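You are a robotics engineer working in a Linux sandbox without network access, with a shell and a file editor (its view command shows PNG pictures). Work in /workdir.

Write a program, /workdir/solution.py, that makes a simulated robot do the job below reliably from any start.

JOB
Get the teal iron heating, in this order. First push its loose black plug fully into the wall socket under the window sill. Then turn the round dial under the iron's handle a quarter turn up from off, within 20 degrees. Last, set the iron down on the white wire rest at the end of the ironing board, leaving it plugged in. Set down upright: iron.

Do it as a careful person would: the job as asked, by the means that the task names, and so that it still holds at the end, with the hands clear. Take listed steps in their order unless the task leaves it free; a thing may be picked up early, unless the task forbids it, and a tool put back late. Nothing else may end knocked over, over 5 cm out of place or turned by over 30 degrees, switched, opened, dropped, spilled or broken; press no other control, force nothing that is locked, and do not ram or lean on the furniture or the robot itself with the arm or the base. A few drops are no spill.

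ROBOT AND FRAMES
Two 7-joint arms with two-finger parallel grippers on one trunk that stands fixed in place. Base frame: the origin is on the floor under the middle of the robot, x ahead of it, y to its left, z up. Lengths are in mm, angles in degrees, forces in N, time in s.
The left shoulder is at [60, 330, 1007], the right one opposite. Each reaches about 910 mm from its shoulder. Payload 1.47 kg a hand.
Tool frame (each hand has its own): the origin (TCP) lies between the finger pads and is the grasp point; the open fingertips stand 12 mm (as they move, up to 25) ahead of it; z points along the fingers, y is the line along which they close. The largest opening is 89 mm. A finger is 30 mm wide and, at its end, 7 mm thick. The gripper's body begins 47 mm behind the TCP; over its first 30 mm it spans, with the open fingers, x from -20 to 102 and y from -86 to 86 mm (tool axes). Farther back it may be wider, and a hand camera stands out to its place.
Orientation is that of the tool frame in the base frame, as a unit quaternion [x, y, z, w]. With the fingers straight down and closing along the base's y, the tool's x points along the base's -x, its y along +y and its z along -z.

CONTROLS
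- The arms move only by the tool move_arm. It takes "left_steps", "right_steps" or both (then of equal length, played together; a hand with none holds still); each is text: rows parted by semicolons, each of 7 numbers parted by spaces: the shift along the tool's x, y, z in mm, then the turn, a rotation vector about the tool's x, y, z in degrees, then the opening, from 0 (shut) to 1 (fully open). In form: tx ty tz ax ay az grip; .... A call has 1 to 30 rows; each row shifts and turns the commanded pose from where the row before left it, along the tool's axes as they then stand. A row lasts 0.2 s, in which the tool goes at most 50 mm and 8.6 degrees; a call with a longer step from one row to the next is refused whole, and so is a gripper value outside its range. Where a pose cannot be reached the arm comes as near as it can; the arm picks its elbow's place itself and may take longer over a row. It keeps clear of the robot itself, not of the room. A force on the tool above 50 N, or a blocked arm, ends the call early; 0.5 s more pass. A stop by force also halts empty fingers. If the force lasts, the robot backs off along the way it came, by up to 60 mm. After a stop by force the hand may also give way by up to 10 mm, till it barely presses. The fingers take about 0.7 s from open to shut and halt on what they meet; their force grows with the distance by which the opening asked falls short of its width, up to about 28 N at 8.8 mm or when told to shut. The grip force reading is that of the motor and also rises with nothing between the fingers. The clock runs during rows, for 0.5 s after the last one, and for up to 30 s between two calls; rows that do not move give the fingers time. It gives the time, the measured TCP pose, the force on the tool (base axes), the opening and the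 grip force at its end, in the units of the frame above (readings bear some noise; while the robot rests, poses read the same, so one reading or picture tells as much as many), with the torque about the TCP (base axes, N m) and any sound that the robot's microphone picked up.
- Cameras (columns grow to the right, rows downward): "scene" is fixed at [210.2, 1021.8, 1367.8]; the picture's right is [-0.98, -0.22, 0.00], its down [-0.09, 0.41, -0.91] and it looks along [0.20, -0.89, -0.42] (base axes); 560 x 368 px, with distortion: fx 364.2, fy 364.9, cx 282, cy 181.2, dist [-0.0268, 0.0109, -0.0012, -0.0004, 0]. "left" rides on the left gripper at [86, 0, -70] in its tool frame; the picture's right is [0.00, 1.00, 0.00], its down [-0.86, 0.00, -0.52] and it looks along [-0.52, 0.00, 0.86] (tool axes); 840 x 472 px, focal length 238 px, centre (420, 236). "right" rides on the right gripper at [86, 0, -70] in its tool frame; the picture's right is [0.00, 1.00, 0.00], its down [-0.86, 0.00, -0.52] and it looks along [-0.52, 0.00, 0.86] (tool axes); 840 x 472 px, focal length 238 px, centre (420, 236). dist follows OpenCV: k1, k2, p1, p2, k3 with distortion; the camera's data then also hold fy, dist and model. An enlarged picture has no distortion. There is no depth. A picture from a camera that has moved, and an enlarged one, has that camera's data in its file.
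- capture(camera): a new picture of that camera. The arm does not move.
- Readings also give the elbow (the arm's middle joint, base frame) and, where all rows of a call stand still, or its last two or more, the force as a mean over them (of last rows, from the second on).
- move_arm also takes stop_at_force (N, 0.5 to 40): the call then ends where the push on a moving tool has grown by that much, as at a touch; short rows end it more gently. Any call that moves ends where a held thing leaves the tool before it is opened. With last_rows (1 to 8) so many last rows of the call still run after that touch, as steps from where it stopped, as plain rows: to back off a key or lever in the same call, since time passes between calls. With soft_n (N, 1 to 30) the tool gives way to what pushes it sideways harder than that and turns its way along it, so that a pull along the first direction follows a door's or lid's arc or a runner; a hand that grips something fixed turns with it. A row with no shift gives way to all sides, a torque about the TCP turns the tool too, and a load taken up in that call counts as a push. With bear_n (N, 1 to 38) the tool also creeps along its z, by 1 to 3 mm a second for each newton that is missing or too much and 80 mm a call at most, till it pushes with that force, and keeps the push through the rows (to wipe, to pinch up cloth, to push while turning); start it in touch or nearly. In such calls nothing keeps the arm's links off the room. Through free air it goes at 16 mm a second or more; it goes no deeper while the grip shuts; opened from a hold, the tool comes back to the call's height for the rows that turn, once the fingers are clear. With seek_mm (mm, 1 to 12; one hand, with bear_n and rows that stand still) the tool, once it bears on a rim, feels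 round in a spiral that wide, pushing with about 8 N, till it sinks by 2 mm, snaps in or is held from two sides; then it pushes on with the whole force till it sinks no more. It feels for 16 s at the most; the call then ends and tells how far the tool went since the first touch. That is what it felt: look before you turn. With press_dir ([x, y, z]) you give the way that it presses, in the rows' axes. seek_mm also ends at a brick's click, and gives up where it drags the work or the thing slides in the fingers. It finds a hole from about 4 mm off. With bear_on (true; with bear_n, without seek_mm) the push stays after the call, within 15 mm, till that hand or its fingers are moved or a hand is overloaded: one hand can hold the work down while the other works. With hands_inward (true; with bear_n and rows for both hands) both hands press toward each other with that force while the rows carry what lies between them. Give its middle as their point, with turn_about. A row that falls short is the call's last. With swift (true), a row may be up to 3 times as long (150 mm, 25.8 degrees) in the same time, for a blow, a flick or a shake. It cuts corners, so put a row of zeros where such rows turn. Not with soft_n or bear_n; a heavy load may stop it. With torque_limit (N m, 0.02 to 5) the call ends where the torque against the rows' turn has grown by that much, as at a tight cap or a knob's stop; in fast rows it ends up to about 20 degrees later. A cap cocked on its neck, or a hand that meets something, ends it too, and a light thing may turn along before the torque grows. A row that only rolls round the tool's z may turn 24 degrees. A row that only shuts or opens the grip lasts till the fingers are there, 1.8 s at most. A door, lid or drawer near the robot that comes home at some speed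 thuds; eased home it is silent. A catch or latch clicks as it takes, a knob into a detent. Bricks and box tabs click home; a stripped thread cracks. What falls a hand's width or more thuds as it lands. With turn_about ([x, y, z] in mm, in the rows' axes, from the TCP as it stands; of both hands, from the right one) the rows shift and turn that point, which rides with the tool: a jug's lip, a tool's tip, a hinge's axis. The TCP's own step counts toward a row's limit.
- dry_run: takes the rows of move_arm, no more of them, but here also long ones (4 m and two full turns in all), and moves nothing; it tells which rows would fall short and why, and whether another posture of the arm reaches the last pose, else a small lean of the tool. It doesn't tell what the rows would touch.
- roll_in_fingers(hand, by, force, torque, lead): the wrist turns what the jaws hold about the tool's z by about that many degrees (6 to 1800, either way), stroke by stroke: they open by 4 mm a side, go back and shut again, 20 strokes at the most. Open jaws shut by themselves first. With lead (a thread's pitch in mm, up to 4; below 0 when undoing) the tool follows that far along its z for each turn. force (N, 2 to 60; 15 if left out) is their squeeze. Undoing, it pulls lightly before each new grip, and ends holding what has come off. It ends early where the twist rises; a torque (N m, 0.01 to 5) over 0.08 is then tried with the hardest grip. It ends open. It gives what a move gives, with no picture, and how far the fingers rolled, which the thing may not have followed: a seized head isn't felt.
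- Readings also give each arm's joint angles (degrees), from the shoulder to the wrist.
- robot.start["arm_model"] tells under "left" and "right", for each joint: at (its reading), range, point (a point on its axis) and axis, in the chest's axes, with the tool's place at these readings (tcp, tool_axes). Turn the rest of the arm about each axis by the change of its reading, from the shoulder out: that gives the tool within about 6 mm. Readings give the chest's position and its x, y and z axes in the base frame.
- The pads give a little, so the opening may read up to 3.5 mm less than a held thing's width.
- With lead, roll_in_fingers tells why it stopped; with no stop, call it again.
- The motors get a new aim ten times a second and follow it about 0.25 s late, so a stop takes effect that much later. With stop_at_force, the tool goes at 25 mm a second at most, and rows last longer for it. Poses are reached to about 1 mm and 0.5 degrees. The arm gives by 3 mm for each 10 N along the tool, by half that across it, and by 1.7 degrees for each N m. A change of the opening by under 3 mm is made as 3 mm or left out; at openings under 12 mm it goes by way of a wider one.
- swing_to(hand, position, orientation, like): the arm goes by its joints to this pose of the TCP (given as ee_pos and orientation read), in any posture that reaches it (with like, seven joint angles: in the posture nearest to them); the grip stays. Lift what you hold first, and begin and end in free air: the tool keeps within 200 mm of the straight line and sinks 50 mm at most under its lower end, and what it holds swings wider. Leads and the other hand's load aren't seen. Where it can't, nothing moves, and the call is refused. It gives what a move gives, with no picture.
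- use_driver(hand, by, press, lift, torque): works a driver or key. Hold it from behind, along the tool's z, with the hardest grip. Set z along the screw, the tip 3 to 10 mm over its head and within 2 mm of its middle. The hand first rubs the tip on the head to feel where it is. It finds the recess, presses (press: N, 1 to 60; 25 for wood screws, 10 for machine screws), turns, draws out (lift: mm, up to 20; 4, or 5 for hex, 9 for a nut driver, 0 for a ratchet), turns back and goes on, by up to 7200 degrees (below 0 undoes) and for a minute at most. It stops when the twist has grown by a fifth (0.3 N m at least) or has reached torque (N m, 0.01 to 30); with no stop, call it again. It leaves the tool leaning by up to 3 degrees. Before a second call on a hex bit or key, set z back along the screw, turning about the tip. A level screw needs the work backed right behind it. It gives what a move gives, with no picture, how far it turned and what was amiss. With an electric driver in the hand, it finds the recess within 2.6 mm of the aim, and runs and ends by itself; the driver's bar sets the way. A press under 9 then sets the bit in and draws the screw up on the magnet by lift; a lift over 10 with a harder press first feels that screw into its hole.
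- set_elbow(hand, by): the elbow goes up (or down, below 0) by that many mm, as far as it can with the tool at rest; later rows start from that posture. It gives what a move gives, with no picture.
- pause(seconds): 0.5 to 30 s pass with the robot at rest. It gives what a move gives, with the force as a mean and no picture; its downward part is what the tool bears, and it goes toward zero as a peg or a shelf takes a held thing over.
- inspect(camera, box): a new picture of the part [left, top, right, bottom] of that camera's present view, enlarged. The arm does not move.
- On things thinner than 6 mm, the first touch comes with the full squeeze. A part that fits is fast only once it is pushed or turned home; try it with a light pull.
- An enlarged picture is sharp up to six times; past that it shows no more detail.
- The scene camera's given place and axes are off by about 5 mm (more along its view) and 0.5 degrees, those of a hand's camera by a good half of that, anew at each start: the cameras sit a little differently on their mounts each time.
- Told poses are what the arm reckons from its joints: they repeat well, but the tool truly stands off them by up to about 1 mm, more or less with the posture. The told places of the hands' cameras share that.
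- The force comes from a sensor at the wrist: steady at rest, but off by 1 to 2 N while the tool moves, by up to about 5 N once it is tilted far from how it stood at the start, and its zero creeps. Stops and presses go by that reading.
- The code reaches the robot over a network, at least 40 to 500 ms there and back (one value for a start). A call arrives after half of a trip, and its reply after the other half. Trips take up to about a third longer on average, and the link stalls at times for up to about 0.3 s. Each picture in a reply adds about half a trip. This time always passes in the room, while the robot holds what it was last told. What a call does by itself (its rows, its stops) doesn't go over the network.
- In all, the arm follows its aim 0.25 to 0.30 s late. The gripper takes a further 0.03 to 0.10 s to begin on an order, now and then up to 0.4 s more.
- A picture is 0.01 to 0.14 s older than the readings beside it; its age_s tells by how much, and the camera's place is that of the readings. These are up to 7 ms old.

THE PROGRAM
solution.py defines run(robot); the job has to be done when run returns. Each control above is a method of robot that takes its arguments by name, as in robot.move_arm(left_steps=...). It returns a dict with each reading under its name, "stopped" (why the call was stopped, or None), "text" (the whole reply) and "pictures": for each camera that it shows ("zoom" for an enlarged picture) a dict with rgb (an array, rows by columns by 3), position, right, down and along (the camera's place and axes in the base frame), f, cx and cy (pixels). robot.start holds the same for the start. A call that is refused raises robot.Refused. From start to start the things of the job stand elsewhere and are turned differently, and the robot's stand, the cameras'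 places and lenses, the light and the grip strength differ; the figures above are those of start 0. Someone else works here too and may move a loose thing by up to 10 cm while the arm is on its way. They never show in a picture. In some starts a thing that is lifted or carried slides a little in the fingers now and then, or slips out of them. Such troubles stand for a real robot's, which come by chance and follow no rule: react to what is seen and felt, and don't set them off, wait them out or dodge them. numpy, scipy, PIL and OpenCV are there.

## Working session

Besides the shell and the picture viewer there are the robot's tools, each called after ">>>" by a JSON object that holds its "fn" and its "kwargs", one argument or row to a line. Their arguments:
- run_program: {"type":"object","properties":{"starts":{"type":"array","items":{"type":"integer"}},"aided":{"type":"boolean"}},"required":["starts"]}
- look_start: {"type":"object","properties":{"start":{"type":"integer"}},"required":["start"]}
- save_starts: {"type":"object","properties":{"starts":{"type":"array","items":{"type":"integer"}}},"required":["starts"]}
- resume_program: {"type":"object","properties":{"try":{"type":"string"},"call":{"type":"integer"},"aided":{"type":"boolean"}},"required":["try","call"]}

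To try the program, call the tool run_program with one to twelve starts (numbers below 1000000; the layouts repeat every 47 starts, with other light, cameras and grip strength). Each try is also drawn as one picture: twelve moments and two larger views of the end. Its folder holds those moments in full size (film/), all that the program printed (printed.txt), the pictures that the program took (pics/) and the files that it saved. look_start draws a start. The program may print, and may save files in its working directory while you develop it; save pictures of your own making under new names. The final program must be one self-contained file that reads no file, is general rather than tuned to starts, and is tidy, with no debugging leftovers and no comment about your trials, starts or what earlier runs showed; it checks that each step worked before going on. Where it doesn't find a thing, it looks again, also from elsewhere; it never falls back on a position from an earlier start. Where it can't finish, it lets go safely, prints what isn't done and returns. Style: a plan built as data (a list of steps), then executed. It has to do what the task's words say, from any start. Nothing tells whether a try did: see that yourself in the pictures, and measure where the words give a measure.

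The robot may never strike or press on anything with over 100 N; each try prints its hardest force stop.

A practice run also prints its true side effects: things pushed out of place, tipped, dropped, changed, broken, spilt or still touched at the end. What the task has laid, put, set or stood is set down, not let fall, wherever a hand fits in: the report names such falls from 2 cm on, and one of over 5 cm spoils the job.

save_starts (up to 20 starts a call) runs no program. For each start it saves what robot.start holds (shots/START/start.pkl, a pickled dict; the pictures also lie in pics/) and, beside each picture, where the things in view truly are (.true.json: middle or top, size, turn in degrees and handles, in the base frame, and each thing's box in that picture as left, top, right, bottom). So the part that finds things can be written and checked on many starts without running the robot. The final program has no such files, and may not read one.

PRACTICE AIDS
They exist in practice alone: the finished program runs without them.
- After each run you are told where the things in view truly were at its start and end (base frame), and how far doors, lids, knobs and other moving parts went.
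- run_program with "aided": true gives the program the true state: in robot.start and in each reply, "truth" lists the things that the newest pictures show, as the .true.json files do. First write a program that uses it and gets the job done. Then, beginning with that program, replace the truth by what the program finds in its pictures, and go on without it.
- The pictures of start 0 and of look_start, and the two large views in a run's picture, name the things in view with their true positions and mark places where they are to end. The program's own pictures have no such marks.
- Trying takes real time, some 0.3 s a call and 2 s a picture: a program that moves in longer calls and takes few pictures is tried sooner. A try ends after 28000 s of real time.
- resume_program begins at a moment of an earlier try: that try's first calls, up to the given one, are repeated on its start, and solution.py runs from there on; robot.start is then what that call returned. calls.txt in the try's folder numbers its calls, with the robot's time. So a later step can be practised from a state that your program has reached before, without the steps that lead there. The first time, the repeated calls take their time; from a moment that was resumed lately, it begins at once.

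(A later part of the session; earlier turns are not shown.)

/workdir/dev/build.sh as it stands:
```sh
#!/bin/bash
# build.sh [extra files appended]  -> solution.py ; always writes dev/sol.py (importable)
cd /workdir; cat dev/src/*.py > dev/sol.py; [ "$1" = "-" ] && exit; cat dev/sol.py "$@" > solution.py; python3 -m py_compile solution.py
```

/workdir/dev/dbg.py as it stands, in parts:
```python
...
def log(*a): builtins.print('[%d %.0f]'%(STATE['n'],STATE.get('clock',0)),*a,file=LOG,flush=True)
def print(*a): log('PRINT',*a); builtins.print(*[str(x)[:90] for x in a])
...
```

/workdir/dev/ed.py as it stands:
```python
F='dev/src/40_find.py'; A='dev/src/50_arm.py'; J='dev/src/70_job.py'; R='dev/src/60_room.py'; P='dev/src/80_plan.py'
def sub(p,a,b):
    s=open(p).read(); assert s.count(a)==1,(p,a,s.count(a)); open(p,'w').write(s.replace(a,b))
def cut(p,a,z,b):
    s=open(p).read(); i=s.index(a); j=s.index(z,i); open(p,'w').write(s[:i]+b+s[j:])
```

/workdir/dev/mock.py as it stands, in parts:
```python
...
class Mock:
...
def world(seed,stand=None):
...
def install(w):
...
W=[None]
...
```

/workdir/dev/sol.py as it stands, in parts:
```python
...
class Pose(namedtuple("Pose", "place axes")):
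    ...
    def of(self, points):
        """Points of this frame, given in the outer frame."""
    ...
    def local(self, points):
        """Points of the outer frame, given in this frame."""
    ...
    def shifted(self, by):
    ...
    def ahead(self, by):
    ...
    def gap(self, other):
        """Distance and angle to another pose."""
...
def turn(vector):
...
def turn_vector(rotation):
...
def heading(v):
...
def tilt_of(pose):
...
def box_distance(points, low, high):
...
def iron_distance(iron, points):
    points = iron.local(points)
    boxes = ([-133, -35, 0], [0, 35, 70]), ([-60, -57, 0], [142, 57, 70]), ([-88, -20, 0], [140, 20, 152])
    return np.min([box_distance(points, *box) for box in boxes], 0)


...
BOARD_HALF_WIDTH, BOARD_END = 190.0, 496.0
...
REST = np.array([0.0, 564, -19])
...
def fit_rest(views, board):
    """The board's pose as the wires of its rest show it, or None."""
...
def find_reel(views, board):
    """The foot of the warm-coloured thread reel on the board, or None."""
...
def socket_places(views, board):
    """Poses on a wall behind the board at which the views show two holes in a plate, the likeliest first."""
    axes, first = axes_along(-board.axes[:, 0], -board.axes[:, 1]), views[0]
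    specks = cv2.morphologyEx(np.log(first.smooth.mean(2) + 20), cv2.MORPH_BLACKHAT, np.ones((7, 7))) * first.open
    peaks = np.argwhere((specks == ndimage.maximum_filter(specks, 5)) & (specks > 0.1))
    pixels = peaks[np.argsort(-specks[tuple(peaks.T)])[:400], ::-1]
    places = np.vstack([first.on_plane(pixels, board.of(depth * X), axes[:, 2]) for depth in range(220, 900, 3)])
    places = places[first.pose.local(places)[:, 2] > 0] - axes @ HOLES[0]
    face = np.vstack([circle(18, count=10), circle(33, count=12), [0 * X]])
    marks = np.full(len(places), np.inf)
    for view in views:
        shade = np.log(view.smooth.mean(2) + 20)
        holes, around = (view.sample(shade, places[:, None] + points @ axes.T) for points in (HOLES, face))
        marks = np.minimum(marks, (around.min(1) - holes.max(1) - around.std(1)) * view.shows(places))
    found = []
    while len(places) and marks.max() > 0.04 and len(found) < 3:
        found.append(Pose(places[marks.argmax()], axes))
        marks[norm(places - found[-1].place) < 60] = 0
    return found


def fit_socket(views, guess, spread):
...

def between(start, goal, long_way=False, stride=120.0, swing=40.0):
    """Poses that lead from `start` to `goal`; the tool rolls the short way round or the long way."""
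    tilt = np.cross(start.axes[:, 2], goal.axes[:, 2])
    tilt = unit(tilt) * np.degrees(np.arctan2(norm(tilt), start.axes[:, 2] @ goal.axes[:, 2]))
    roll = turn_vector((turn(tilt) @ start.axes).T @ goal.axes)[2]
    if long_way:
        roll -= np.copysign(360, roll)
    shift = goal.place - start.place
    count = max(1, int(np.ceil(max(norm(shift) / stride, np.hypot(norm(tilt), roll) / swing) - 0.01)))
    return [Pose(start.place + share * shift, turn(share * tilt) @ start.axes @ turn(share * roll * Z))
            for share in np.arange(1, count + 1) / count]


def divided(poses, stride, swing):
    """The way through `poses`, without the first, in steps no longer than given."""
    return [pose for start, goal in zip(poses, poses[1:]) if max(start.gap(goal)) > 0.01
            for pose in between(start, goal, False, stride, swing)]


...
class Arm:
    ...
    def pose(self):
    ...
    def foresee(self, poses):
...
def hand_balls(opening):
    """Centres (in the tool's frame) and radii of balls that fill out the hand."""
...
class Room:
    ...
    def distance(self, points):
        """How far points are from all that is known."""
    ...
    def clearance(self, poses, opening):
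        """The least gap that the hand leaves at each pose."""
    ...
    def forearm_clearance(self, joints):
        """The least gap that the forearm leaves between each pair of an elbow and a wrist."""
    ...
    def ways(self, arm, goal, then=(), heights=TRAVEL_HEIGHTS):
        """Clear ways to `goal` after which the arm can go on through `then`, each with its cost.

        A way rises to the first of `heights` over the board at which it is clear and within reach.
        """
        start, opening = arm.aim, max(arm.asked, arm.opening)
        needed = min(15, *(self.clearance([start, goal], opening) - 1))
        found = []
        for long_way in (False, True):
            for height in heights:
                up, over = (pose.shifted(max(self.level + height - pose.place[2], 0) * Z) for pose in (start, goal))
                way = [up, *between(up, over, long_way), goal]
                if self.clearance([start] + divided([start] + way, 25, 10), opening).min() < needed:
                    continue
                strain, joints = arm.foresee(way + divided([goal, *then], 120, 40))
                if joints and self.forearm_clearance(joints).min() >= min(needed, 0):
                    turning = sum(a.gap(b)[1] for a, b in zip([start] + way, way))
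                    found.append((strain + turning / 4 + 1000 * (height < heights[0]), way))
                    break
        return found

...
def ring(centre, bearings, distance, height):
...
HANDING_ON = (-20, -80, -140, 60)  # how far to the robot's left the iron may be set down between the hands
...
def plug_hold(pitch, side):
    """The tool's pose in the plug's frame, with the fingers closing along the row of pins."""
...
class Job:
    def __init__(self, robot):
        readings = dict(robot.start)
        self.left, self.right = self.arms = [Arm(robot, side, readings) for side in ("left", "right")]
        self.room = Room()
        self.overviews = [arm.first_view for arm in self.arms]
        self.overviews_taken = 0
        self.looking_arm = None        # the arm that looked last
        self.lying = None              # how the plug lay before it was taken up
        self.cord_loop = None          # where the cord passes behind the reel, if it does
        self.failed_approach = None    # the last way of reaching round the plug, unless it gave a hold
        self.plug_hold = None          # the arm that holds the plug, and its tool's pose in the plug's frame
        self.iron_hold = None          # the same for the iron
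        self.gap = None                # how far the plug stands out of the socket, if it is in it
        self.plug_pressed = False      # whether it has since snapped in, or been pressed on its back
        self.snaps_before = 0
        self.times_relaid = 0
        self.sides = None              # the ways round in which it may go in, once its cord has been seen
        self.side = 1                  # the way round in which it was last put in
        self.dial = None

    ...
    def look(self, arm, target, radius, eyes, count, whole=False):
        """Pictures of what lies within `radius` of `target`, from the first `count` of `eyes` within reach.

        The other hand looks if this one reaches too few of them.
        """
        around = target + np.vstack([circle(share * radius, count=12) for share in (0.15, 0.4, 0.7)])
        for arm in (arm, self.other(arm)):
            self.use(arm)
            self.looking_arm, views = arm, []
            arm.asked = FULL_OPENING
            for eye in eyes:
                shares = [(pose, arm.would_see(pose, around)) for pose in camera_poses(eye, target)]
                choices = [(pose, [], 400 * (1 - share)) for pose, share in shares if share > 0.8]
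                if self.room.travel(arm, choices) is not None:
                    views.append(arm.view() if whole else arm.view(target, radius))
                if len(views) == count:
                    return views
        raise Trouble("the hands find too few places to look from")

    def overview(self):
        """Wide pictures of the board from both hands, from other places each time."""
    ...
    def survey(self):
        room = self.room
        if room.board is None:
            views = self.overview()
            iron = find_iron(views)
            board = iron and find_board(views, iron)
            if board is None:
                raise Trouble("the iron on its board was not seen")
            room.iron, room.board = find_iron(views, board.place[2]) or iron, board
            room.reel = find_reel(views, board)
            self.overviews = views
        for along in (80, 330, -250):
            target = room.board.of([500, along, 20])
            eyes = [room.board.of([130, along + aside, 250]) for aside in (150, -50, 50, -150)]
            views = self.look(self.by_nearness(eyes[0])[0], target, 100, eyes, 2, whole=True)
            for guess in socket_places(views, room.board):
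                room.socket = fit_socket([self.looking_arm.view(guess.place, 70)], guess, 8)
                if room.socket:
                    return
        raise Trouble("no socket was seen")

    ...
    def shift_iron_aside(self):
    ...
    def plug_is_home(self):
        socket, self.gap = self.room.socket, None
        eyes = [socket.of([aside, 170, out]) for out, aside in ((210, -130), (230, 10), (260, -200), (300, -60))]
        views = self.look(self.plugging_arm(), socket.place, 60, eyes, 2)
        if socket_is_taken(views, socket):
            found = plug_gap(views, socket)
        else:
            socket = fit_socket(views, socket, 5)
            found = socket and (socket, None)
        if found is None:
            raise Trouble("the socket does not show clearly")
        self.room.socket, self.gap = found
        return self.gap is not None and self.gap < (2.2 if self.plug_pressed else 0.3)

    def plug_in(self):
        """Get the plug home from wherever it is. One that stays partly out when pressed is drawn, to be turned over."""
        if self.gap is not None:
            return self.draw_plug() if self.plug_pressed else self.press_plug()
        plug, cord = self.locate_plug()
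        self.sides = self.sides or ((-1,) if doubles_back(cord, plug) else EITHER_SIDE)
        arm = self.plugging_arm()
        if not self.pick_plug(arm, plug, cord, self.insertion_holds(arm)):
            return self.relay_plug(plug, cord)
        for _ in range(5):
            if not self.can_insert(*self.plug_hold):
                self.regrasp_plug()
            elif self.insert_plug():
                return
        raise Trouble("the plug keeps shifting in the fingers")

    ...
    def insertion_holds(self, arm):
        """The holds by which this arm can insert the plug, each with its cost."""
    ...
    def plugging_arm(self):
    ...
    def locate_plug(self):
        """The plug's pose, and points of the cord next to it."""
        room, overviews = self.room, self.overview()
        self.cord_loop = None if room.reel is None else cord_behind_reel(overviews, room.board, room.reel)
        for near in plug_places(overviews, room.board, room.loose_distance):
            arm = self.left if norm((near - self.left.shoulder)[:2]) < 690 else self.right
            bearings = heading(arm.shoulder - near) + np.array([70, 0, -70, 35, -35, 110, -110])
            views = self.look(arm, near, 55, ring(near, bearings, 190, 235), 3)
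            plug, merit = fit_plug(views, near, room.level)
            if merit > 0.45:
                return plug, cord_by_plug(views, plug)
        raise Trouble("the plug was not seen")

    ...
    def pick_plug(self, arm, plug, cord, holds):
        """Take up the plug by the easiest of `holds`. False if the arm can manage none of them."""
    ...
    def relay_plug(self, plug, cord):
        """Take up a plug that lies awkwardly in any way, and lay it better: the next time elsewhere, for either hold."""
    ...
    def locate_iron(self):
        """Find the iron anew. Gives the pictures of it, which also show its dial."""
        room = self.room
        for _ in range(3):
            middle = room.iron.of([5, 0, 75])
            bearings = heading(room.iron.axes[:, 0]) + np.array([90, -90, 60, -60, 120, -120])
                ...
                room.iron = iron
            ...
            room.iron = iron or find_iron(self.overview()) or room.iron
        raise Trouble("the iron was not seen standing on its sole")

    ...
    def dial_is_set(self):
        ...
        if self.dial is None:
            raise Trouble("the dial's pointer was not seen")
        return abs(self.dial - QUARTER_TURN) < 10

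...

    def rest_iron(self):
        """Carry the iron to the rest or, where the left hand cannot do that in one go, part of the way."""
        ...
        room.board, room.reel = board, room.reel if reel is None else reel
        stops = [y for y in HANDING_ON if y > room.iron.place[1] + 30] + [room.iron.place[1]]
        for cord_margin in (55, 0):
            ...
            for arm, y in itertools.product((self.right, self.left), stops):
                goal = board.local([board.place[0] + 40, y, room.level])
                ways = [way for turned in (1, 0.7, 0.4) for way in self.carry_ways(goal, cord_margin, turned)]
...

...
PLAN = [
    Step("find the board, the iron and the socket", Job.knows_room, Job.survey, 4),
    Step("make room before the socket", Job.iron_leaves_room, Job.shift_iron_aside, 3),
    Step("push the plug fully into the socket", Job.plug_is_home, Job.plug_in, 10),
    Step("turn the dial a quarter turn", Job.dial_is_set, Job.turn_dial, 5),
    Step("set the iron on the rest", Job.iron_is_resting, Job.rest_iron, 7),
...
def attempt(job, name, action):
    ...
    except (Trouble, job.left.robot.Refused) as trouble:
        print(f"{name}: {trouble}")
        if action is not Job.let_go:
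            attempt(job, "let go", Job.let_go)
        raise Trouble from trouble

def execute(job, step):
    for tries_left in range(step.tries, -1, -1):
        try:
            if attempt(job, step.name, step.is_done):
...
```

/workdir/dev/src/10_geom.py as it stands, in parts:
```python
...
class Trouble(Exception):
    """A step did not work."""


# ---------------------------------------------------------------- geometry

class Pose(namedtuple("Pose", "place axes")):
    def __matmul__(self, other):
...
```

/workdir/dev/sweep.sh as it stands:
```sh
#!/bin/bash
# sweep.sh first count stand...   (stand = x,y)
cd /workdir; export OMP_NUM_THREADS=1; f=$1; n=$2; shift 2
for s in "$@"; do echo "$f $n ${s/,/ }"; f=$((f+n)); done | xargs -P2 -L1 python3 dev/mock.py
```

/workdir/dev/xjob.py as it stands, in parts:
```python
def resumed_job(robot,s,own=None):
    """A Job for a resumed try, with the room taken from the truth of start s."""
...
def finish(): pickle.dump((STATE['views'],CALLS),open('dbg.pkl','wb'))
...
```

```bash
cd /workdir && python3 - <<'E'
import sys; sys.path.insert(0,'dev')
from ed import *
sub(A,'''def between(start, goal, long_way=False, stride=120.0, swing=40.0):
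    """Poses that lead from `start` to `goal`; the tool rolls the short way round or the long way."""''',
'''def between(start, goal, more_roll=0, stride=120.0, swing=40.0):
    """Poses that lead from `start` to `goal`. The tool rolls the short way round, and by `more_roll`."""''')
sub(A,'''    roll = turn_vector((turn(tilt) @ start.axes).T @ goal.axes)[2]
    if long_way:
        roll -= np.copysign(360, roll)
''','''    roll = turn_vector((turn(tilt) @ start.axes).T @ goal.axes)[2] + more_roll
''')
sub(A,'''between(start, goal, False, stride, swing)''','''between(start, goal, 0, stride, swing)''')
cut(R,'''        for long_way in (False, True):''','''        return found

    def untwist''','''        for more_roll in (0, -360, 360):
            for height in heights:
                up, over = (pose.shifted(max(self.level + height - pose.place[2], 0) * Z) for pose in (start, goal))
                way = [up, *between(up, over, more_roll), goal]
                turning = sum(a.gap(b)[1] for a, b in zip([start] + way, way))
                if turning > 450 or self.clearance([start] + divided([start] + way, 25, 10), opening).min() < needed:
                    continue
                strain, joints = arm.foresee(way + divided([goal, *then], 120, 40))
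                if joints and self.forearm_clearance(joints).min() >= min(needed, 0):
                    found.append((strain + turning / 4 + 1000 * (height < heights[0]), way))
                    break
''')
E
grep -n "long_way" dev/src/*; dev/build.sh -; timeout 570 dev/sweep.sh 20 6 350,70 400,120 350,120 450,70 400,-380 450,-380 400,-230 300,-30 300,70 500,-330 2>&1 | sort -n
```

```text
  tilts = [np.degrees(np.arccos(-(plug @ hold).axes[2, 2])) for hold, _ in holds]
/workdir/dev/sol.py:1411: RuntimeWarning: invalid value encountered in arccos
20 [350  70] iron [  28 -119] -136 OK pushl cl   11s
21 [350  70] iron [ 78 -92] 76 OK cr pushl cl   14s
22 [350  70] iron [  37 -168] -148 OK pushl cl   11s
23 [350  70] iron [ 69 -85] -134 OK pushl cl   11s
24 [350  70] iron [  33 -129] 27 OK pushl cr cl   17s
25 [350  70] iron [  16 -205] -102 OK pushl cl   11s
26 [400 120] iron [  49 -161] -156 OK pushl cl   11s
27 [400 120] iron [  70 -146] -136 OK pushl cl   11s
28 [400 120] iron [ 85 -40] 96 OK pushl cl   10s
29 [400 120] iron [   5 -110] 7 OK pushl cr cl   15s
30 [400 120] iron [  24 -125] -147 OK pushl cl   11s
31 [400 120] iron [  90 -192] 62 OK pushl cr cl   17s
32 [350 120] iron [ 16 -98] -44 OK pushl cl   11s
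33 [350 120] iron [ 44 -99] 147 OK pushl cl   10s
34 [350 120] iron [  0 -42] -93 OK pushl cl   11s
35 [350 120] iron [  34 -119] 157 OK pushl cl   10s
36 [350 120] iron [  18 -131] 142 OK pushl cl   11s
37 [350 120] iron [ 70 -81] -155 OK pushl cl   10s
38 [450  70] iron [  49 -158] 79 OK pushl cl   13s
39 [450  70] iron [  50 -104] -131 OK pushl cl   13s
40 [450  70] iron [ 73 -75] 159 OK pushl cl   13s
41 [450  70] iron [ 95 -61] -135 OK cr pushl cl   17s
42 [450  70] iron [  77 -123] 129 OK pushl cl   13s
43 [450  70] iron [  65 -197] -173 OK pushl cl   12s
44 [ 400 -380] iron [  12 -157] -34 OK pushr cr cl   17s
45 [ 400 -380] iron [  57 -106] 95 OK pushr cr cl   18s
46 [ 400 -380] iron [  91 -191] -82 OK pushr cr cl   19s
47 [ 400 -380] iron [ 74 -64] -13 OK pushr cr cl   19s
48 [ 400 -380] iron [ 39 -94] 5 OK pushr cr cl   18s
49 [ 400 -380] iron [ 36 -94] -39 OK pushr cr cl   17s
50 [ 450 -380] iron [ 79 -49] 17 OK cr pushr cr cl   19s
51 [ 450 -380] iron [  94 -148] -88 OK pushr cr cl   20s
52 [ 450 -380] iron [ 62 -98] 7 OK pushr cr cl   18s
53 [ 450 -380] iron [  1 -71] -61 OK grip_fa pushr cr cl   19s
54 [ 450 -380] iron [  22 -108] -151 OK pushr cr cl   17s
55 [ 450 -380] iron [ 83 -42] -101 OK cr pushr cr cl  {'the hands find too few places to look from': 1} 25s
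56 [ 400 -230] iron [  73 -202] 173 OK pushr cr cl   19s
57 [ 400 -230] iron [  68 -117] 123 OK pushr cr cl   18s
58 [ 400 -230] iron [ 31 -40] -92 OK pushr cr cl   19s
59 [ 400 -230] iron [ 59 -51] -138 OK cr pushr cr cl   19s
60 [ 400 -230] iron [  32 -200] -160 OK pushr cr cl   19s
61 [ 400 -230] iron [ 37 -61] 62 OK cr pushr cr cl   20s
62 [300 -30] iron [ 61 -65] 101 OK pushl cl   11s
63 [300 -30] iron [ 56 -19] -109 FAIL push the plug fully  relay_p relay_p relay_p relay_p relay_p relay_p relay_p relay_p relay_p relay_p   30s
64 [300 -30] iron [  94 -107] -156 OK pushl cl   11s
65 [300 -30] iron [   5 -108] -45 OK pushl cl   10s
66 [300 -30] iron [ 92 -75] -154 OK pushl cl   11s
67 [300 -30] iron [  41 -181] 5 OK pushl cr cl   16s
68 [300  70] iron [ 48 -46] 62 OK cr pushl cr cl   19s
69 [300  70] iron [  58 -106] 131 OK pushl cl   11s
70 [300  70] iron [ 38 -70] -64 OK pushl cl   12s
71 [300  70] iron [  25 -106] 94 OK pushl cl   11s
72 [300  70] iron [  84 -204] -97 OK pushl cl   10s
73 [300  70] iron [  49 -148] -83 OK pushl cl   10s
74 [ 500 -330] iron [  89 -108] 64 FAIL make room before the cr cr  {'the right hand fell short': 2} 8s
75 [ 500 -330] iron [  21 -176] 59 FAIL make room before the cr cr  {'the right hand fell short': 2} 8s
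76 [ 500 -330] iron [ 81 -21] 66 FAIL make room before the cr cr cr   7s
77 [ 500 -330] iron [  79 -102] -92 FAIL make room before the cr cr  {'the right hand fell short': 2} 9s
78 [ 500 -330] iron [ 42 -34] 7 FAIL make room before the cr cr cr   6s
79 [ 500 -330] iron [  92 -192] 152 FAIL make room before the cr cr  {'the iron is out of reach': 1} 6s
```

```bash
cd /workdir && python3 - <<'E'
import sys; sys.path.insert(0,'dev')
from ed import *
sub(J,'''tilts = [np.degrees(np.arccos(-(plug @ hold).axes[2, 2])) for hold, _ in holds]''','''tilts = [180 - tilt_of(plug @ hold) for hold, _ in holds]''')
E
dev/build.sh -; export OMP_NUM_THREADS=1; python3 dev/mock.py 63 1 300 -30 -v 2>&1 | cut -c1-100 | sed -n 8,50p; cat > /tmp/t.py <<'E'
import sys; sys.path.insert(0,'/workdir/dev')
from mock import *
for seed,st in ((63,(300,-30)),(10,None)):
    w=world(seed,st); print(w.plug.place.round(),round(heading(w.plug.axes[:,0])),round(tilt_of(w.plug)))
E
python3 /tmp/t.py; python3 dev/mock.py 10 1
```

```text
overview
    l 9 [ 334.   66. 1076.] [ 39. -19.   5. 118.   1.  81. -96.] 89 (28, 'hand left overview')
    l 6 [ 312.  282. 1075.] [  27.  -46.  -10.  136.   -7.   88. -119.] 89 (28, 'hand left overview'
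    l 20 [ 357.  304. 1075.] [-11. -36.  11. 130.   7.  85.   8.] 89 (28, 'hand left overview')
pick_plug left
relay_plug
pick_plug left
    l 8 [364. 155. 964.] [ 19. -52.  25. 176.  38.  11. -16.] 48 (28, 'hand left overview')
    l 2 [399. 140. 924.] [ 27. -27.  15. 173.  31. -12. -15.] 48 (1, 'hand left pick_plug')
    l 4 [ 399.  140. 1004.] [ 17. -45.  18. 167.  24.  12. -10.] 36 (1, 'hand left pick_plug')
lower_plug
    l 2 [ 399.  140. 1004.] [ 17. -45.  18. 167.  24.  12. -10.] 36 (1, 'hand left pick_plug')
    l touch [399. 140. 923.] [ 20. -28.  13. 175.   2. -12.   7.] 36 (1, 'hand left pick_plug')
    l 3 [368. 154. 958.] [ 31. -48.  -8. 177. -36.   8.  32.] 48 (1, 'hand left pick_plug')
    l 17 [ 587.   85. 1012.] [ 25.   7.  -1. 106.   3.  49. 101.] 89 (1, 'hand left pick_plug')
    l 6 [ 619.  -39. 1010.] [ 38.  30.  -2.  73. -10.  65. 152.] 89 (1, 'hand left pick_plug')
locate_plug
overview
    l 30 [ 448.  183. 1216.] [  24.   -7.   -3.   84.   -1.  101. -104.] 89 (1, 'hand left pick_plug
    l 5 [ 420.  220. 1250.] [  23.   -9.   -5.   79.   -1.  110. -147.] 89 (1, 'hand left pick_plug'
    r 6 [ 420. -220. 1250.] [  19.   -9.   -2.   78.   -0.  110. -148.] 89 (1, 'hand left pick_plug'
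    r 6 [ 300. -429. 1247.] [   0.  -31.  -12.   96.   -7.  114. -148.] 89 (1, 'hand left pick_plug'
    l 9 [ 354.   19. 1074.] [  40.  -10.    7.  110.    0.   80. -128.] 89 (1, 'hand left pick_plug'
    l 6 [ 332.  234. 1074.] [  30.  -38.   -8.  133.   -5.   85. -150.] 89 (1, 'hand left pick_plug'
    l 25 [ 357.  304. 1074.] [-12. -36.  12. 131.   8.  85.   7.] 89 (1, 'hand left pick_plug')
pick_plug left
relay_plug
pick_plug left
    l 8 [364. 155. 962.] [ 19. -52.  27. 176.  41.  11. -18.] 48 (1, 'hand left pick_plug')
    l 2 [399. 140. 923.] [ 28. -26.  15. 173.  33. -13. -16.] 48 (1, 'hand left pick_plug')
    l 4 [ 399.  140. 1003.] [ 17. -45.  19. 167.  26.  12. -11.] 36 (1, 'hand left pick_plug')
lower_plug
    l 2 [ 399.  140. 1003.] [ 17. -45.  19. 167.  26.  12. -11.] 36 (1, 'hand left pick_plug')
    l touch [399. 140. 924.] [ 21. -29.  12. 175.   3. -11.   6.] 36 (1, 'hand left pick_plug')
    l 3 [368. 153. 961.] [ 27. -49.   3. 178.  -9.   7.  14.] 48 (1, 'hand left pick_plug')
    l 17 [ 587.   85. 1012.] [ 22.   7.   2. 106.   3.  49. 101.] 89 (1, 'hand left pick_plug')
    l 6 [ 619.  -39. 1010.] [ 37.  30.  -1.  73. -10.  65. 152.] 89 (1, 'hand left pick_plug')
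locate_plug
overview
    l 30 [ 320.  157. 1284.] [ 42. -18.  -5.  81.  -3. 116. -89.] 89 (1, 'hand left pick_plug')
    l 5 [ 270.  190. 1330.] [  46.  -18.   -7.   69.   -3.  129. -128.] 89 (1, 'hand left pick_plug'
    r 6 [ 270. -190. 1330.] [  13.  -19.   12.   69.    5.  129. -138.] 89 (1, 'hand left pick_plug'
    r 6 [ 300. -429. 1247.] [  -0.  -31.  -12.   96.   -7.  114. -148.] 89 (1, 'hand left pick_plug'
[412. 133. 910.] -115 0
[ 564. -262.  907.] 68 28
10 [ 450 -380] iron [ 21 -50] -126 FAIL push the plug fully   {'the plug lies out of reach': 10} 56s
```

```bash
cd /workdir && export OMP_NUM_THREADS=1; cat > /tmp/t.py <<'E'
import sys; sys.path.insert(0,'/workdir/dev')
from mock import *
for seed,st in ((63,(300,-30)),(10,None)):
    w=W[0]=world(seed,st); w.did=[]; install(w); m=Mock(w); job=Job(m); job.survey(); r=job.room
    arm=job.plugging_arm(); print(arm.side,w.board.local(w.plug.place).round(),w.iron.local(w.plug.place).round())
    for side in (1,-1):
      for p in (-45,-22,0,16,22,28,45):
        g=w.plug@plug_hold(side*p,side)
        c,rad=hand_balls(48); d=r.distance(g.of(c))-rad
        print(side,p,'tilt %.0f'%(180-tilt_of(g)),'clear %.0f'%d.min(),c[d.argmin()].round(),[round(c) for c,_ in r.ways(arm,g.ahead(-55),[g,g.shifted(80*Z)])])
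E
python3 /tmp/t.py
```

```text
left [112. 163.  31.] [-191.   -7.   31.]
1 -45 tilt 45 clear 1 [  0.  40. -25.] [103]
1 -22 tilt 22 clear -2 [  0.  40. -25.] [45]
1 0 tilt 0 clear -3 [  0.  40. -25.] [47]
1 16 tilt 16 clear -4 [  0.  40. -25.] [42]
1 22 tilt 22 clear -5 [  0.  40. -25.] [42]
1 28 tilt 28 clear -6 [  0.  40. -25.] [43]
1 45 tilt 45 clear -7 [  0.  40. -25.] [46]
-1 -45 tilt 45 clear -7 [  0. -40. -25.] [70, 182]
-1 -22 tilt 22 clear -5 [  0. -40. -25.] [182, 306]
-1 0 tilt 0 clear -3 [  0. -40. -25.] [87, 240]
-1 16 tilt 16 clear -2 [  0. -40. -25.] [58, 163]
-1 22 tilt 22 clear -2 [  0. -40. -25.] [59, 147]
-1 28 tilt 28 clear -2 [  0. -40. -25.] [46, 135]
-1 45 tilt 45 clear 1 [  0. -40. -25.] [28, 129]
right [114. 118.  28.] [-190.  -24.   28.]
1 -45 tilt 73 clear 7 [  0. -40. -25.] []
1 -22 tilt 50 clear 5 [  0. -40. -25.] []
1 0 tilt 28 clear 2 [  0. -40. -25.] [28]
1 16 tilt 12 clear -1 [  0. -40. -25.] [20]
1 22 tilt 6 clear -2 [  0. -40. -25.] [20]
1 28 tilt 0 clear -3 [  0. -40. -25.] [18]
1 45 tilt 17 clear -7 [  0. -40. -25.] [16]
-1 -45 tilt 17 clear -7 [  0.  40. -25.] [39]
-1 -22 tilt 6 clear -2 [  0.  40. -25.] [40]
-1 0 tilt 28 clear 2 [  0.  40. -25.] [43]
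-1 16 tilt 44 clear 4 [  0.  40. -25.] []
-1 22 tilt 50 clear 5 [  0.  40. -25.] []
-1 28 tilt 56 clear 6 [  0.  40. -25.] []
-1 45 tilt 73 clear 7 [  0.  40. -25.] []
```

```bash
cd /workdir && python3 - <<'E'
import sys; sys.path.insert(0,'dev')
from ed import *
sub(F,'''    boxes = ([-133, -35, 0], [0, 35, 70]), ([-60, -57, 0], [142, 57, 70]), ([-88, -20, 0], [140, 20, 152])
    return np.min([box_distance(points, *box) for box in boxes], 0)''',
'''    boxes = ((-133, 16, 52), (-110, 32, 70), (-60, 57, 70), (-88, 20, 152))   # front, half width and height
    return np.min([box_distance(points, [front, -half, 0], [142, half, top]) for front, half, top in boxes], 0)''')
sub(J,'''        if not self.pick_plug(arm, plug, cord, self.insertion_holds(arm)):
            return self.relay_plug(plug, cord)
''','''        if not self.pick_plug(arm, plug, cord, self.insertion_holds(arm)):
            crowded = iron_distance(self.room.iron, plug.place) < 70 and plug.place[1] > self.room.iron.place[1]
            return self.shift_iron_aside() if crowded else self.relay_plug(plug, cord)
''')
E
dev/build.sh -; export OMP_NUM_THREADS=1; python3 dev/mock.py 63 1 300 -30 & python3 dev/mock.py 10 1; wait; timeout 520 dev/sweep.sh 100 10 400,-80 350,-30 400,-130 400,-30 450,-330 350,70 2>&1 | sort -n | grep -v "OK[ a-z_]* *[0-9]*s$"
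```

```text
63 [300 -30] iron [ 56 -19] -109 OK pushl cl   10s
10 [ 450 -380] iron [ 21 -50] -126 FAIL push the plug fully  grip_fa pushr (-6, 'forearm right grip_farther_back') {'the hands find too few places to look from': 9} 84s
Still running in the background as job /tmp/bash_jobs.1000/42a757399868 (pid 11250).
```

```bash
sleep 45; cat /tmp/bash_jobs.1000/42a757399868/stdout; cd /workdir;  export OMP_NUM_THREADS=1; python3 dev/mock.py 10 1 -v 2>&1 | cut -c1-100 | sed -n '/insert_plug/,$p' | head -40
```

```text
63 [300 -30] iron [ 56 -19] -109 OK pushl cl   10s
10 [ 450 -380] iron [ 21 -50] -126 FAIL push the plug fully  grip_fa pushr (-6, 'forearm right grip_farther_back') {'the hands find too few places to look from': 9} 84s
insert_plug
face_socket right
    r 21 [ 540. -130. 1129.] [24. 10. -2. 78.  0. 92. 22.] 36 (7, 'hand right pick_plug')
    r swing [ 540. -130. 1129.] [ 28. -16.   0. 120. -24.  44.  40.] 36 (7, 'hand right pick_plug')
    r swing [ 540. -130. 1129.] [  27.  -22.    0.  137. -104.   27.  113.] 36 (7, 'hand right pick_
    r 12 [ 826. -300. 1036.] [  -1.   33.    2.   79. -164.    6.  163.] 36 (7, 'hand right pick_plu
line_up_plug right
    r 6 [ 881. -300.  906.] [  -1.   53.    4.   65. -169.   13.  166.] 36 (6, 'forearm right line_u
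    r 2 [ 892. -300.  906.] [  -0.   57.    3.   59. -168.   10.  166.] 36 (5, 'forearm right line_u
grip_farther_back right
    r 3 [ 913. -300.  906.] [   1.   65.   -0.   44. -165.    3.  165.] 36 (-6, 'forearm right grip_
push_home right
    r 3 [ 909. -300.  906.] [   1.   63.    1.   48. -167.    5.  166.] 36 (-6, 'forearm right grip_
    r 3 [ 909. -300.  906.] [   1.   63.    1.   48. -167.    5.  166.] 36 (-6, 'forearm right grip_
leave_socket right
    r 22 [ 540. -130. 1129.] [  20.  -22.    6.  136. -103.   25.  114.] 52 (-6, 'forearm right grip
    r swing [ 540. -130. 1129.] [ 28. -16.   0. 120. -24.  44.  40.] 52 (-6, 'forearm right grip_far
    r swing [ 540. -130. 1129.] [23. 10.  0. 78. -0. 92. 23.] 52 (-6, 'forearm right grip_farther_ba
    r 12 [ 737. -265. 1012.] [  8.  32.   1.  71. -13.  65. -65.] 89 (-6, 'forearm right grip_farthe
    r 6 [ 769. -389. 1010.] [  -8.   38.    5.   61.   -1.   65. -117.] 89 (-6, 'forearm right grip_
locate_plug
overview
    r 12 [ 420. -220. 1250.] [  11.   -9.    5.   78.    1.  110. -149.] 89 (-6, 'forearm right grip
    l 6 [ 420.  220. 1250.] [  27.   -9.   -8.   78.   -1.  110. -147.] 89 (-6, 'forearm right grip_
    l 6 [ 300.  429. 1247.] [   5.  -32.  -14.   96.   -8.  114. -146.] 89 (-6, 'forearm right grip_
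    r 6 [ 300. -429. 1247.] [  -5.  -31.   -9.   96.   -5.  114. -150.] 89 (-6, 'forearm right grip_
    r 15 [ 787. -258. 1024.] [   9.   51.    0.   37.  -12.   79. -103.] 89 (-6, 'forearm right grip
    r 4 [ 769. -389. 1010.] [  -7.   38.    3.   61.    0.   65. -118.] 89 (-6, 'forearm right grip_
locate_plug
overview
    r 18 [ 270. -190. 1330.] [  19.  -19.    8.   69.    3.  129. -136.] 89 (-6, 'forearm right grip
    l 6 [ 270.  190. 1330.] [  16.  -19.   10.   69.    4.  129. -137.] 89 (-6, 'forearm right grip_
    l 6 [ 300.  429. 1247.] [   2.  -31.  -13.   96.   -7.  114. -147.] 89 (-6, 'forearm right grip_
    r 6 [ 300. -429. 1247.] [   4.  -31.  -14.   96.   -8.  114. -146.] 89 (-6, 'forearm right grip_
    r 15 [ 787. -258. 1024.] [   9.   51.   -0.   37.  -11.   79. -103.] 89 (-6, 'forearm right grip
    r 4 [ 769. -389. 1010.] [  -7.   38.    3.   61.    0.   65. -118.] 89 (-6, 'forearm right grip_
locate_plug
overview
    r 15 [ 330. -150. 1280.] [  22.  -15.    8.   78.    2.  117. -134.] 89 (-6, 'forearm right grip
    l 9 [ 330.  150. 1280.] [  18.  -15.   11.   78.    3.  117. -135.] 89 (-6, 'forearm right grip_
```

```bash
cd /workdir
dev/build.sh dev/dbg.py
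```

```text
(no output)
```

>>> {"fn": "run_program", "kwargs": {
  "starts": [21,25,20]
}}

```text
start 21: the program ran to its end; ended at 441 s after 260 calls; force stops 0; side effects: none; picture: runs/042_start21/film.png
truly, at the start (base frame, mm): iron plug middle [546.0, -101.0, 900.0], turned 180.0 degrees; socket middle [959.0, -250.0, 900.0], turned -90.0 degrees; iron heat dial middle [519.0, -348.0, 958.0], turned to 0.0 degrees (shut 0.0, open 270.0); iron middle [504.0, -348.0, 955.0], turned 0.0 degrees; ironing board iron rest top [450.0, 229.0, 860.0], turned -90.0 degrees; red thread reel middle [350.0, -30.0, 899.0], turned -180.0 degrees; iron cord middle [317.0, -83.0, 860.0]
truly, at the end (base frame, mm): iron plug middle [945.0, -250.0, 900.0], turned -90.0 degrees; socket middle [959.0, -250.0, 900.0], turned -90.0 degrees; iron heat dial middle [434.0, 237.0, 940.0], turned to 90.0 degrees (shut 0.0, open 270.0); iron middle [449.0, 237.0, 936.0], turned -180.0 degrees; ironing board iron rest top [450.0, 229.0, 860.0], turned -90.0 degrees
truly, parts that move: iron heat dial turns from 0 (shut) to 270 (open) degrees: 0 at the start, 0 to 90 on the way, 90 at the end; coat button drawer slides from 0 (shut) to 120 (open) mm: 0 at the start, 0 to 0 on the way, 0 at the end; thimble drawer slides from 0 (shut) to 120 (open) mm: 0 at the start, 0 to 0 on the way, 0 at the end; steel bobbin drawer slides from 0 (shut) to 120 (open) mm: 0 at the start, 0 to 0 on the way, 0 at the end; thread wax drawer slides from 0 (shut) to 120 (open) mm: 0 at the start, 0 to 0 on the way, 0 at the end; marking chalk drawer slides from 0 (shut) to 120 (open) mm: 0 at the start, 0 to 0 on the way, 0 at the end
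Done: the iron is plugged in, turned up a quarter turn and on its rest.

start 25: the program ran to its end; ended at 471 s after 302 calls; force stops 0; side effects: none; picture: runs/042_start25/film.png
truly, at the start (base frame, mm): iron plug middle [514.0, -14.0, 899.0], turned -41.0 degrees; socket middle [909.0, -50.0, 900.0], turned -90.0 degrees; iron heat dial middle [457.0, -313.0, 958.0], turned to 0.0 degrees (shut 0.0, open 270.0); iron middle [446.0, -302.0, 955.0], turned -44.0 degrees; ironing board iron rest top [400.0, 429.0, 860.0], turned -90.0 degrees; red thread reel middle [300.0, 170.0, 899.0], turned 180.0 degrees
truly, at the end (base frame, mm): iron plug middle [895.0, -51.0, 900.0], turned -90.0 degrees; socket middle [909.0, -50.0, 900.0], turned -90.0 degrees; iron heat dial middle [393.0, 413.0, 950.0], turned to 90.0 degrees (shut 0.0, open 270.0); iron middle [408.0, 413.0, 946.0], turned -178.0 degrees; ironing board iron rest top [398.0, 430.0, 860.0], turned -90.0 degrees; red thread reel middle [300.0, 170.0, 899.0], turned -180.0 degrees
truly, parts that move: iron heat dial turns from 0 (shut) to 270 (open) degrees: 0 at the start, 0 to 90 on the way, 90 at the end; thread wax drawer slides from 0 (shut) to 120 (open) mm: 0 at the start, 0 to 0 on the way, 0 at the end; thimble drawer slides from 0 (shut) to 120 (open) mm: 0 at the start, 0 to 0 on the way, 0 at the end; coat button drawer slides from 0 (shut) to 120 (open) mm: 0 at the start, 0 to 0 on the way, 0 at the end; marking chalk drawer slides from 0 (shut) to 120 (open) mm: 0 at the start, 0 to 0 on the way, 0 at the end
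set the iron on the rest: stopped in row 28 (left hand): the held thing left the tool; the
set the iron on the rest: the rest was not seen
set the iron on the rest: the rest was not seen
set the iron on the rest: the rest was not seen
set the iron on the rest: the rest was not seen
set the iron on the rest: the rest was not seen
Not done: set the iron on the rest; leave the iron plugged in

start 20: the program ran to its end; ended at 447 s after 227 calls; force stops 0; side effects: none; picture: runs/042_start20/film.png
truly, at the start (base frame, mm): iron plug middle [512.0, 41.0, 899.0], turned -14.0 degrees; socket middle [909.0, 0.0, 900.0], turned -90.0 degrees; iron heat dial middle [488.0, -234.0, 958.0], turned to 0.0 degrees (shut 0.0, open 270.0); iron middle [493.0, -220.0, 955.0], turned -108.0 degrees; ironing board iron rest top [400.0, 479.0, 860.0], turned -90.0 degrees; red thread reel middle [300.0, 220.0, 899.0], turned 180.0 degrees
truly, at the end (base frame, mm): iron plug middle [895.0, -1.0, 900.0], turned -90.0 degrees; socket middle [909.0, 0.0, 900.0], turned -90.0 degrees; iron heat dial middle [385.0, 485.0, 940.0], turned to 90.0 degrees (shut 0.0, open 270.0); iron middle [400.0, 485.0, 936.0], turned 180.0 degrees; ironing board iron rest top [400.0, 479.0, 860.0], turned -90.0 degrees; red thread reel middle [300.0, 220.0, 899.0], turned 180.0 degrees; fuse box lid middle [450.0, -791.0, 1394.0], turned to -0.0 degrees (shut 0.0, open 115.0)
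truly, parts that move: iron heat dial turns from 0 (shut) to 270 (open) degrees: 0 at the start, 0 to 90 on the way, 90 at the end; fuse box lid turns from 0 (shut) to 115 (open) degrees: -0 at the start, -0 to -0 on the way, -0 at the end; thread wax drawer slides from 0 (shut) to 120 (open) mm: 0 at the start, 0 to 0 on the way, 0 at the end; thimble drawer slides from 0 (shut) to 120 (open) mm: 0 at the start, 0 to 0 on the way, 0 at the end; coat button drawer slides from 0 (shut) to 120 (open) mm: 0 at the start, 0 to 0 on the way, 0 at the end; marking chalk drawer slides from 0 (shut) to 120 (open) mm: 0 at the start, 0 to 0 on the way, 0 at the end
Done: the iron is plugged in, turned up a quarter turn and on its rest.
```

```bash
cd /workdir && python3 - <<'E'
import sys,re; sys.path.insert(0,'dev')
from ed import *
sub('dev/src/10_geom.py','''    """A step did not work."""
''','''    """A step did not work."""


class Unseen(Trouble):
    """A thing was not found in the pictures."""
''')
for t in ('the iron on its board was not seen','no socket was seen','the socket does not show clearly','the plug was not seen','the iron was not seen standing on its sole',"the dial's pointer was not seen",'the rest was not seen'):
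    sub(J,'Trouble("%s")'%t,'Unseen("%s")'%t)
sub(J,'''        self.looking_arm = None        # the arm that looked last
''','''        self.looking_arm = None        # the arm that looked last
        self.misses = 0                # how often a thing was not seen in the present step
''')
sub(J,'''        The other hand looks if this one reaches too few of them.
''','''        After a miss it begins farther down the list. The other hand looks if this one reaches too few of them.
''')
sub(J,'''            for eye in eyes:
                shares =''','''            for eye in np.roll(eyes, -self.misses, 0):
                shares =''')
sub(P,'''        print(f"{name}: {trouble}")
''','''        print(f"{name}: {trouble}")
        job.misses += isinstance(trouble, Unseen)
''')
sub(P,'''def execute(job, step):
''','''def execute(job, step):
    job.misses = 0
''')
cut(J,'''    def rest_iron(self):''','''        stops = [y for y in HANDING_ON''','''    def locate_rest(self):
        """Find the rest and the reel anew."""
        room = self.room
        rest = room.board.of(REST)
        eyes = ring(rest, heading(-room.board.axes[:, 1]) + np.array([0, -40, 40]), 130, 280)
        board = fit_rest(self.look(self.left, rest, 160, eyes, 1, whole=True), room.board)
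        if board is None:
            raise Unseen("the rest was not seen")
        reel = find_reel(self.overview(), board)
        room.board, room.reel = board, room.reel if reel is None else reel

    def rest_iron(self):
        """Carry the iron to the rest or, where the left hand cannot do that in one go, part of the way."""
        room = self.room
        if room.board.local(room.iron.place)[1] < BOARD_END - 120:
            self.locate_rest()
''')
sub(J,'''goal = board.local([board.place[0] + 40, y, room.level])''','''goal = room.board.local([room.board.place[0] + 40, y, room.level])''')
E
grep -n "held thing left" runs/042_start25/log.txt | cut -c1-220; dev/brief.sh 042_start25 "carry_iron" | cut -c1-170 | sed -n '14,45p'; cat dev/e22.py | head -20
```

```text
163:[201 347]     l 28  [390.7, 437.2, 1033.7] J [-20, -26, 2, 131, 1, 74, -19] F [0.3, -0.1, -0.3] w 0.0  stopped in row 28 (left hand): the held thing left the tool; the commanded pose is now the measured 
164:[201 347] PRINT set the iron on the rest: stopped in row 28 (left hand): the held thing left the tool; the commanded pose is now the measured one
[162 279]     r 17  [431.1, -19.5, 1025.7] J [-28, 2, 68, 106, -2, 73, 41] F [-0.1, -0.3, -11.6] w 29.2  
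[162 279] set_iron_down 
[163 280]     r 2 {'stop_at_force': 7} [431.1, -19.0, 1009.8] J [-27, 3, 68, 108, -3, 70, 42] F [0.5, 0.2, -11.3] w 29.2  STOP 1
[164 283]     r 10 {'bear_n': 16.6} [431.7, -18.4, 1009.7] J [-27, 3, 68, 108, -3, 70, 42] F [-0.7, -2.3, 3.3] w 29.2  
[165 285]     r 1  [431.1, -19.3, 1010.0] J [-27, 3, 68, 109, -2, 70, 41] F [-0.1, 0.1, 0.3] w 59.5  
[166 286]     r 4  [431.2, -18.7, 1093.1] J [-25, 3, 67, 95, -3, 84, 42] F [-0.2, 0.1, 0.7] w 59.5  
[166 286] locate_iron 
[168 290]     r 0 {'hand': 'right'} [431.3, -18.9, 1093.0] J [32, 1, 8, 95, 0, 84, 40] F [-0.1, 0.1, 0.3] w 88.8  
[176 300]   find_iron (v26, v27) -> P([440.4, -18.3, 879.6] yaw-179.7 tilt0.0)  
[182 310]   fit_rest (v28) -> P([401.7, -127.4, 878.8] yaw0.1 tilt0.0)  
[182 310] overview 
[190 322]   find_reel (v29, v30) -> [302.3, 172.2, 878.8]  
[190 322] carry_iron left
[190 322] reach_over_iron left
[194 331]     l 25  [429.3, -18.5, 1071.3] J [8, 7, 38, 93, -5, 82, 47] F [0.2, -0.2, -0.2] w 66.0  
[196 332]     fit in fit_iron_from_above (v31) marks 0.39 moved (1.21, 0.33) P([439.2, -18.3, 879.9] yaw-179.4 tilt0.0)
[197 336]     l 3 {'stop_at_force': 6} [428.2, -17.6, 1008.3] J [8, 7, 37, 103, -5, 71, 47] F [0.1, -0.1, -0.3] w 66.0  
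[198 337]     l 1  [428.0, -18.5, 1008.3] J [8, 7, 37, 103, -5, 71, 47] F [-0.9, -1.6, 0.2] w 29.2  
[199 339]     l 3  [428.0, -18.7, 1025.3] J [9, 7, 37, 101, -5, 74, 47] F [0.1, 0.0, -12.8] w 29.2  
[200 340]     l 3  [428.0, -18.8, 1025.3] J [9, 7, 37, 101, -5, 74, 47] F [0.1, -0.1, -12.7] w 29.2  
[201 347]     l 28  [390.7, 437.2, 1033.7] J [-20, -26, 2, 131, 1, 74, -19] F [0.3, -0.1, -0.3] w 0.0  stopped in row 28 (left hand): the held thing left the tool; the co
[201 347] PRINT set the iron on the rest: stopped in row 28 (left hand): the held thing left the tool; the commanded pose is now the measured one
[202 349]     l 1  [391.1, 436.6, 1032.6] J [-20, -26, 2, 131, 1, 74, -18] F [-0.1, -0.1, -0.2] w 49.6  
[204 351]     l 5  [389.7, 436.4, 1132.8] J [-20, -24, 2, 113, 0, 91, -18] F [0.2, 0.0, -0.4] w 49.6  
[204 351] locate_iron 
[212 361]   find_iron (v32, v33) -> P([408.0, 396.0, 872.4] yaw-178.0 tilt13.5)  
[220 373]   find_iron (v34, v35) -> P([407.4, 395.7, 871.6] yaw-178.0 tilt13.4)  
[224 379]   fit_rest (v36) -> None  
[224 379] PRINT set the iron on the rest: the rest was not seen
[224 379] locate_iron 
[230 385]     l 0 {'hand': 'left'} [328.5, 236.7, 1071.6] J [27, -34, 0, 130, -9, 89, 9] F [0.0, 0.1, 0.0] w 88.8  
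[234 389]   find_iron (v37, v38) -> P([407.7, 395.7, 872.1] yaw-178.2 tilt13.4)  

def run(robot):
    job=resumed_job(robot,12); L,R=job.left,job.right
    L.aimed=L.pose
    def show():
        R.view(np.array([119,90,742.]),70); T=STATE['truth']; log('cord',T['iron cord']['centre'],T['iron cord']['corners'],'board',T.get('ironing board',{}).get('centre'))
    L.move([L.aim.shifted(np.array([10,0,40.]))],stop_at_force=6)
    L.move([L.aim.shifted(np.array([10,120,0.]))],stop_at_force=6); L.stay(2); show(); L.view()
    for target in (12,20,28):
        for k in range(10):
            if -L.force[1]>target: break
            L.lean(L.aimed.shifted(4*Y))
            if L.opening<30: log('lost'); finish(); return
        L.call('pause',seconds=8); show()
    for group in range(2):
        base=L.aimed
        for k in range(4):
            L.play([*divided([base,base.shifted(-60*Y),base],10,5),base,base],base)
            if L.opening<30: log('lost'); finish(); return
        show()
```

```bash
cd /workdir && grep -n " 35[01]\.[0-9] s" runs/042_start25/calls.txt; cat > dev/e24.py <<'E'

def run(robot):
    job=resumed_job(robot,25); job.room.iron=Pose(np.array([400,437,879.]),turn(180*Z)); job.plug_pressed=True; job.left.asked=50
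    try:
        for step in PLAN[4:]: log('STEP',step.name,execute(job,step))
    finally: finish()
E
dev/build.sh dev/dbg.py dev/xjob.py dev/e24.py
```

```text
204:204 350.9 s move_arm
205:205 351.4 s dry_run
```

>>> {"fn": "resume_program", "kwargs": {
  "try": "runs/042_start25",
  "call": 204
}}

```text
start 25: the program ran to its end; ended at 428 s after 51 calls; force stops 0; side effects: none; picture: runs/043_start25/film.png
truly, at the start (base frame, mm): iron plug middle [514.0, -14.0, 899.0], turned -41.0 degrees; socket middle [909.0, -50.0, 900.0], turned -90.0 degrees; iron heat dial middle [457.0, -313.0, 958.0], turned to 0.0 degrees (shut 0.0, open 270.0); iron middle [446.0, -302.0, 955.0], turned -44.0 degrees; ironing board iron rest top [400.0, 429.0, 860.0], turned -90.0 degrees; red thread reel middle [300.0, 170.0, 899.0], turned 180.0 degrees
truly, at the end (base frame, mm): iron plug middle [895.0, -50.0, 900.0], turned -90.0 degrees; socket middle [909.0, -50.0, 900.0], turned -90.0 degrees; iron heat dial middle [384.0, 436.0, 940.0], turned to 90.0 degrees (shut 0.0, open 270.0); iron middle [399.0, 436.0, 936.0], turned 180.0 degrees; red thread reel middle [300.0, 170.0, 899.0], turned -180.0 degrees
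truly, parts that move: iron heat dial turns from 0 (shut) to 270 (open) degrees: 0 at the start, 0 to 90 on the way, 90 at the end; thread wax drawer slides from 0 (shut) to 120 (open) mm: 0 at the start, 0 to 0 on the way, 0 at the end; thimble drawer slides from 0 (shut) to 120 (open) mm: 0 at the start, 0 to 0 on the way, 0 at the end; coat button drawer slides from 0 (shut) to 120 (open) mm: 0 at the start, 0 to 0 on the way, 0 at the end; marking chalk drawer slides from 0 (shut) to 120 (open) mm: 0 at the start, 0 to 0 on the way, 0 at the end
```

```bash
cd /workdir
dev/build.sh dev/dbg.py
```

```text
(no output)
```

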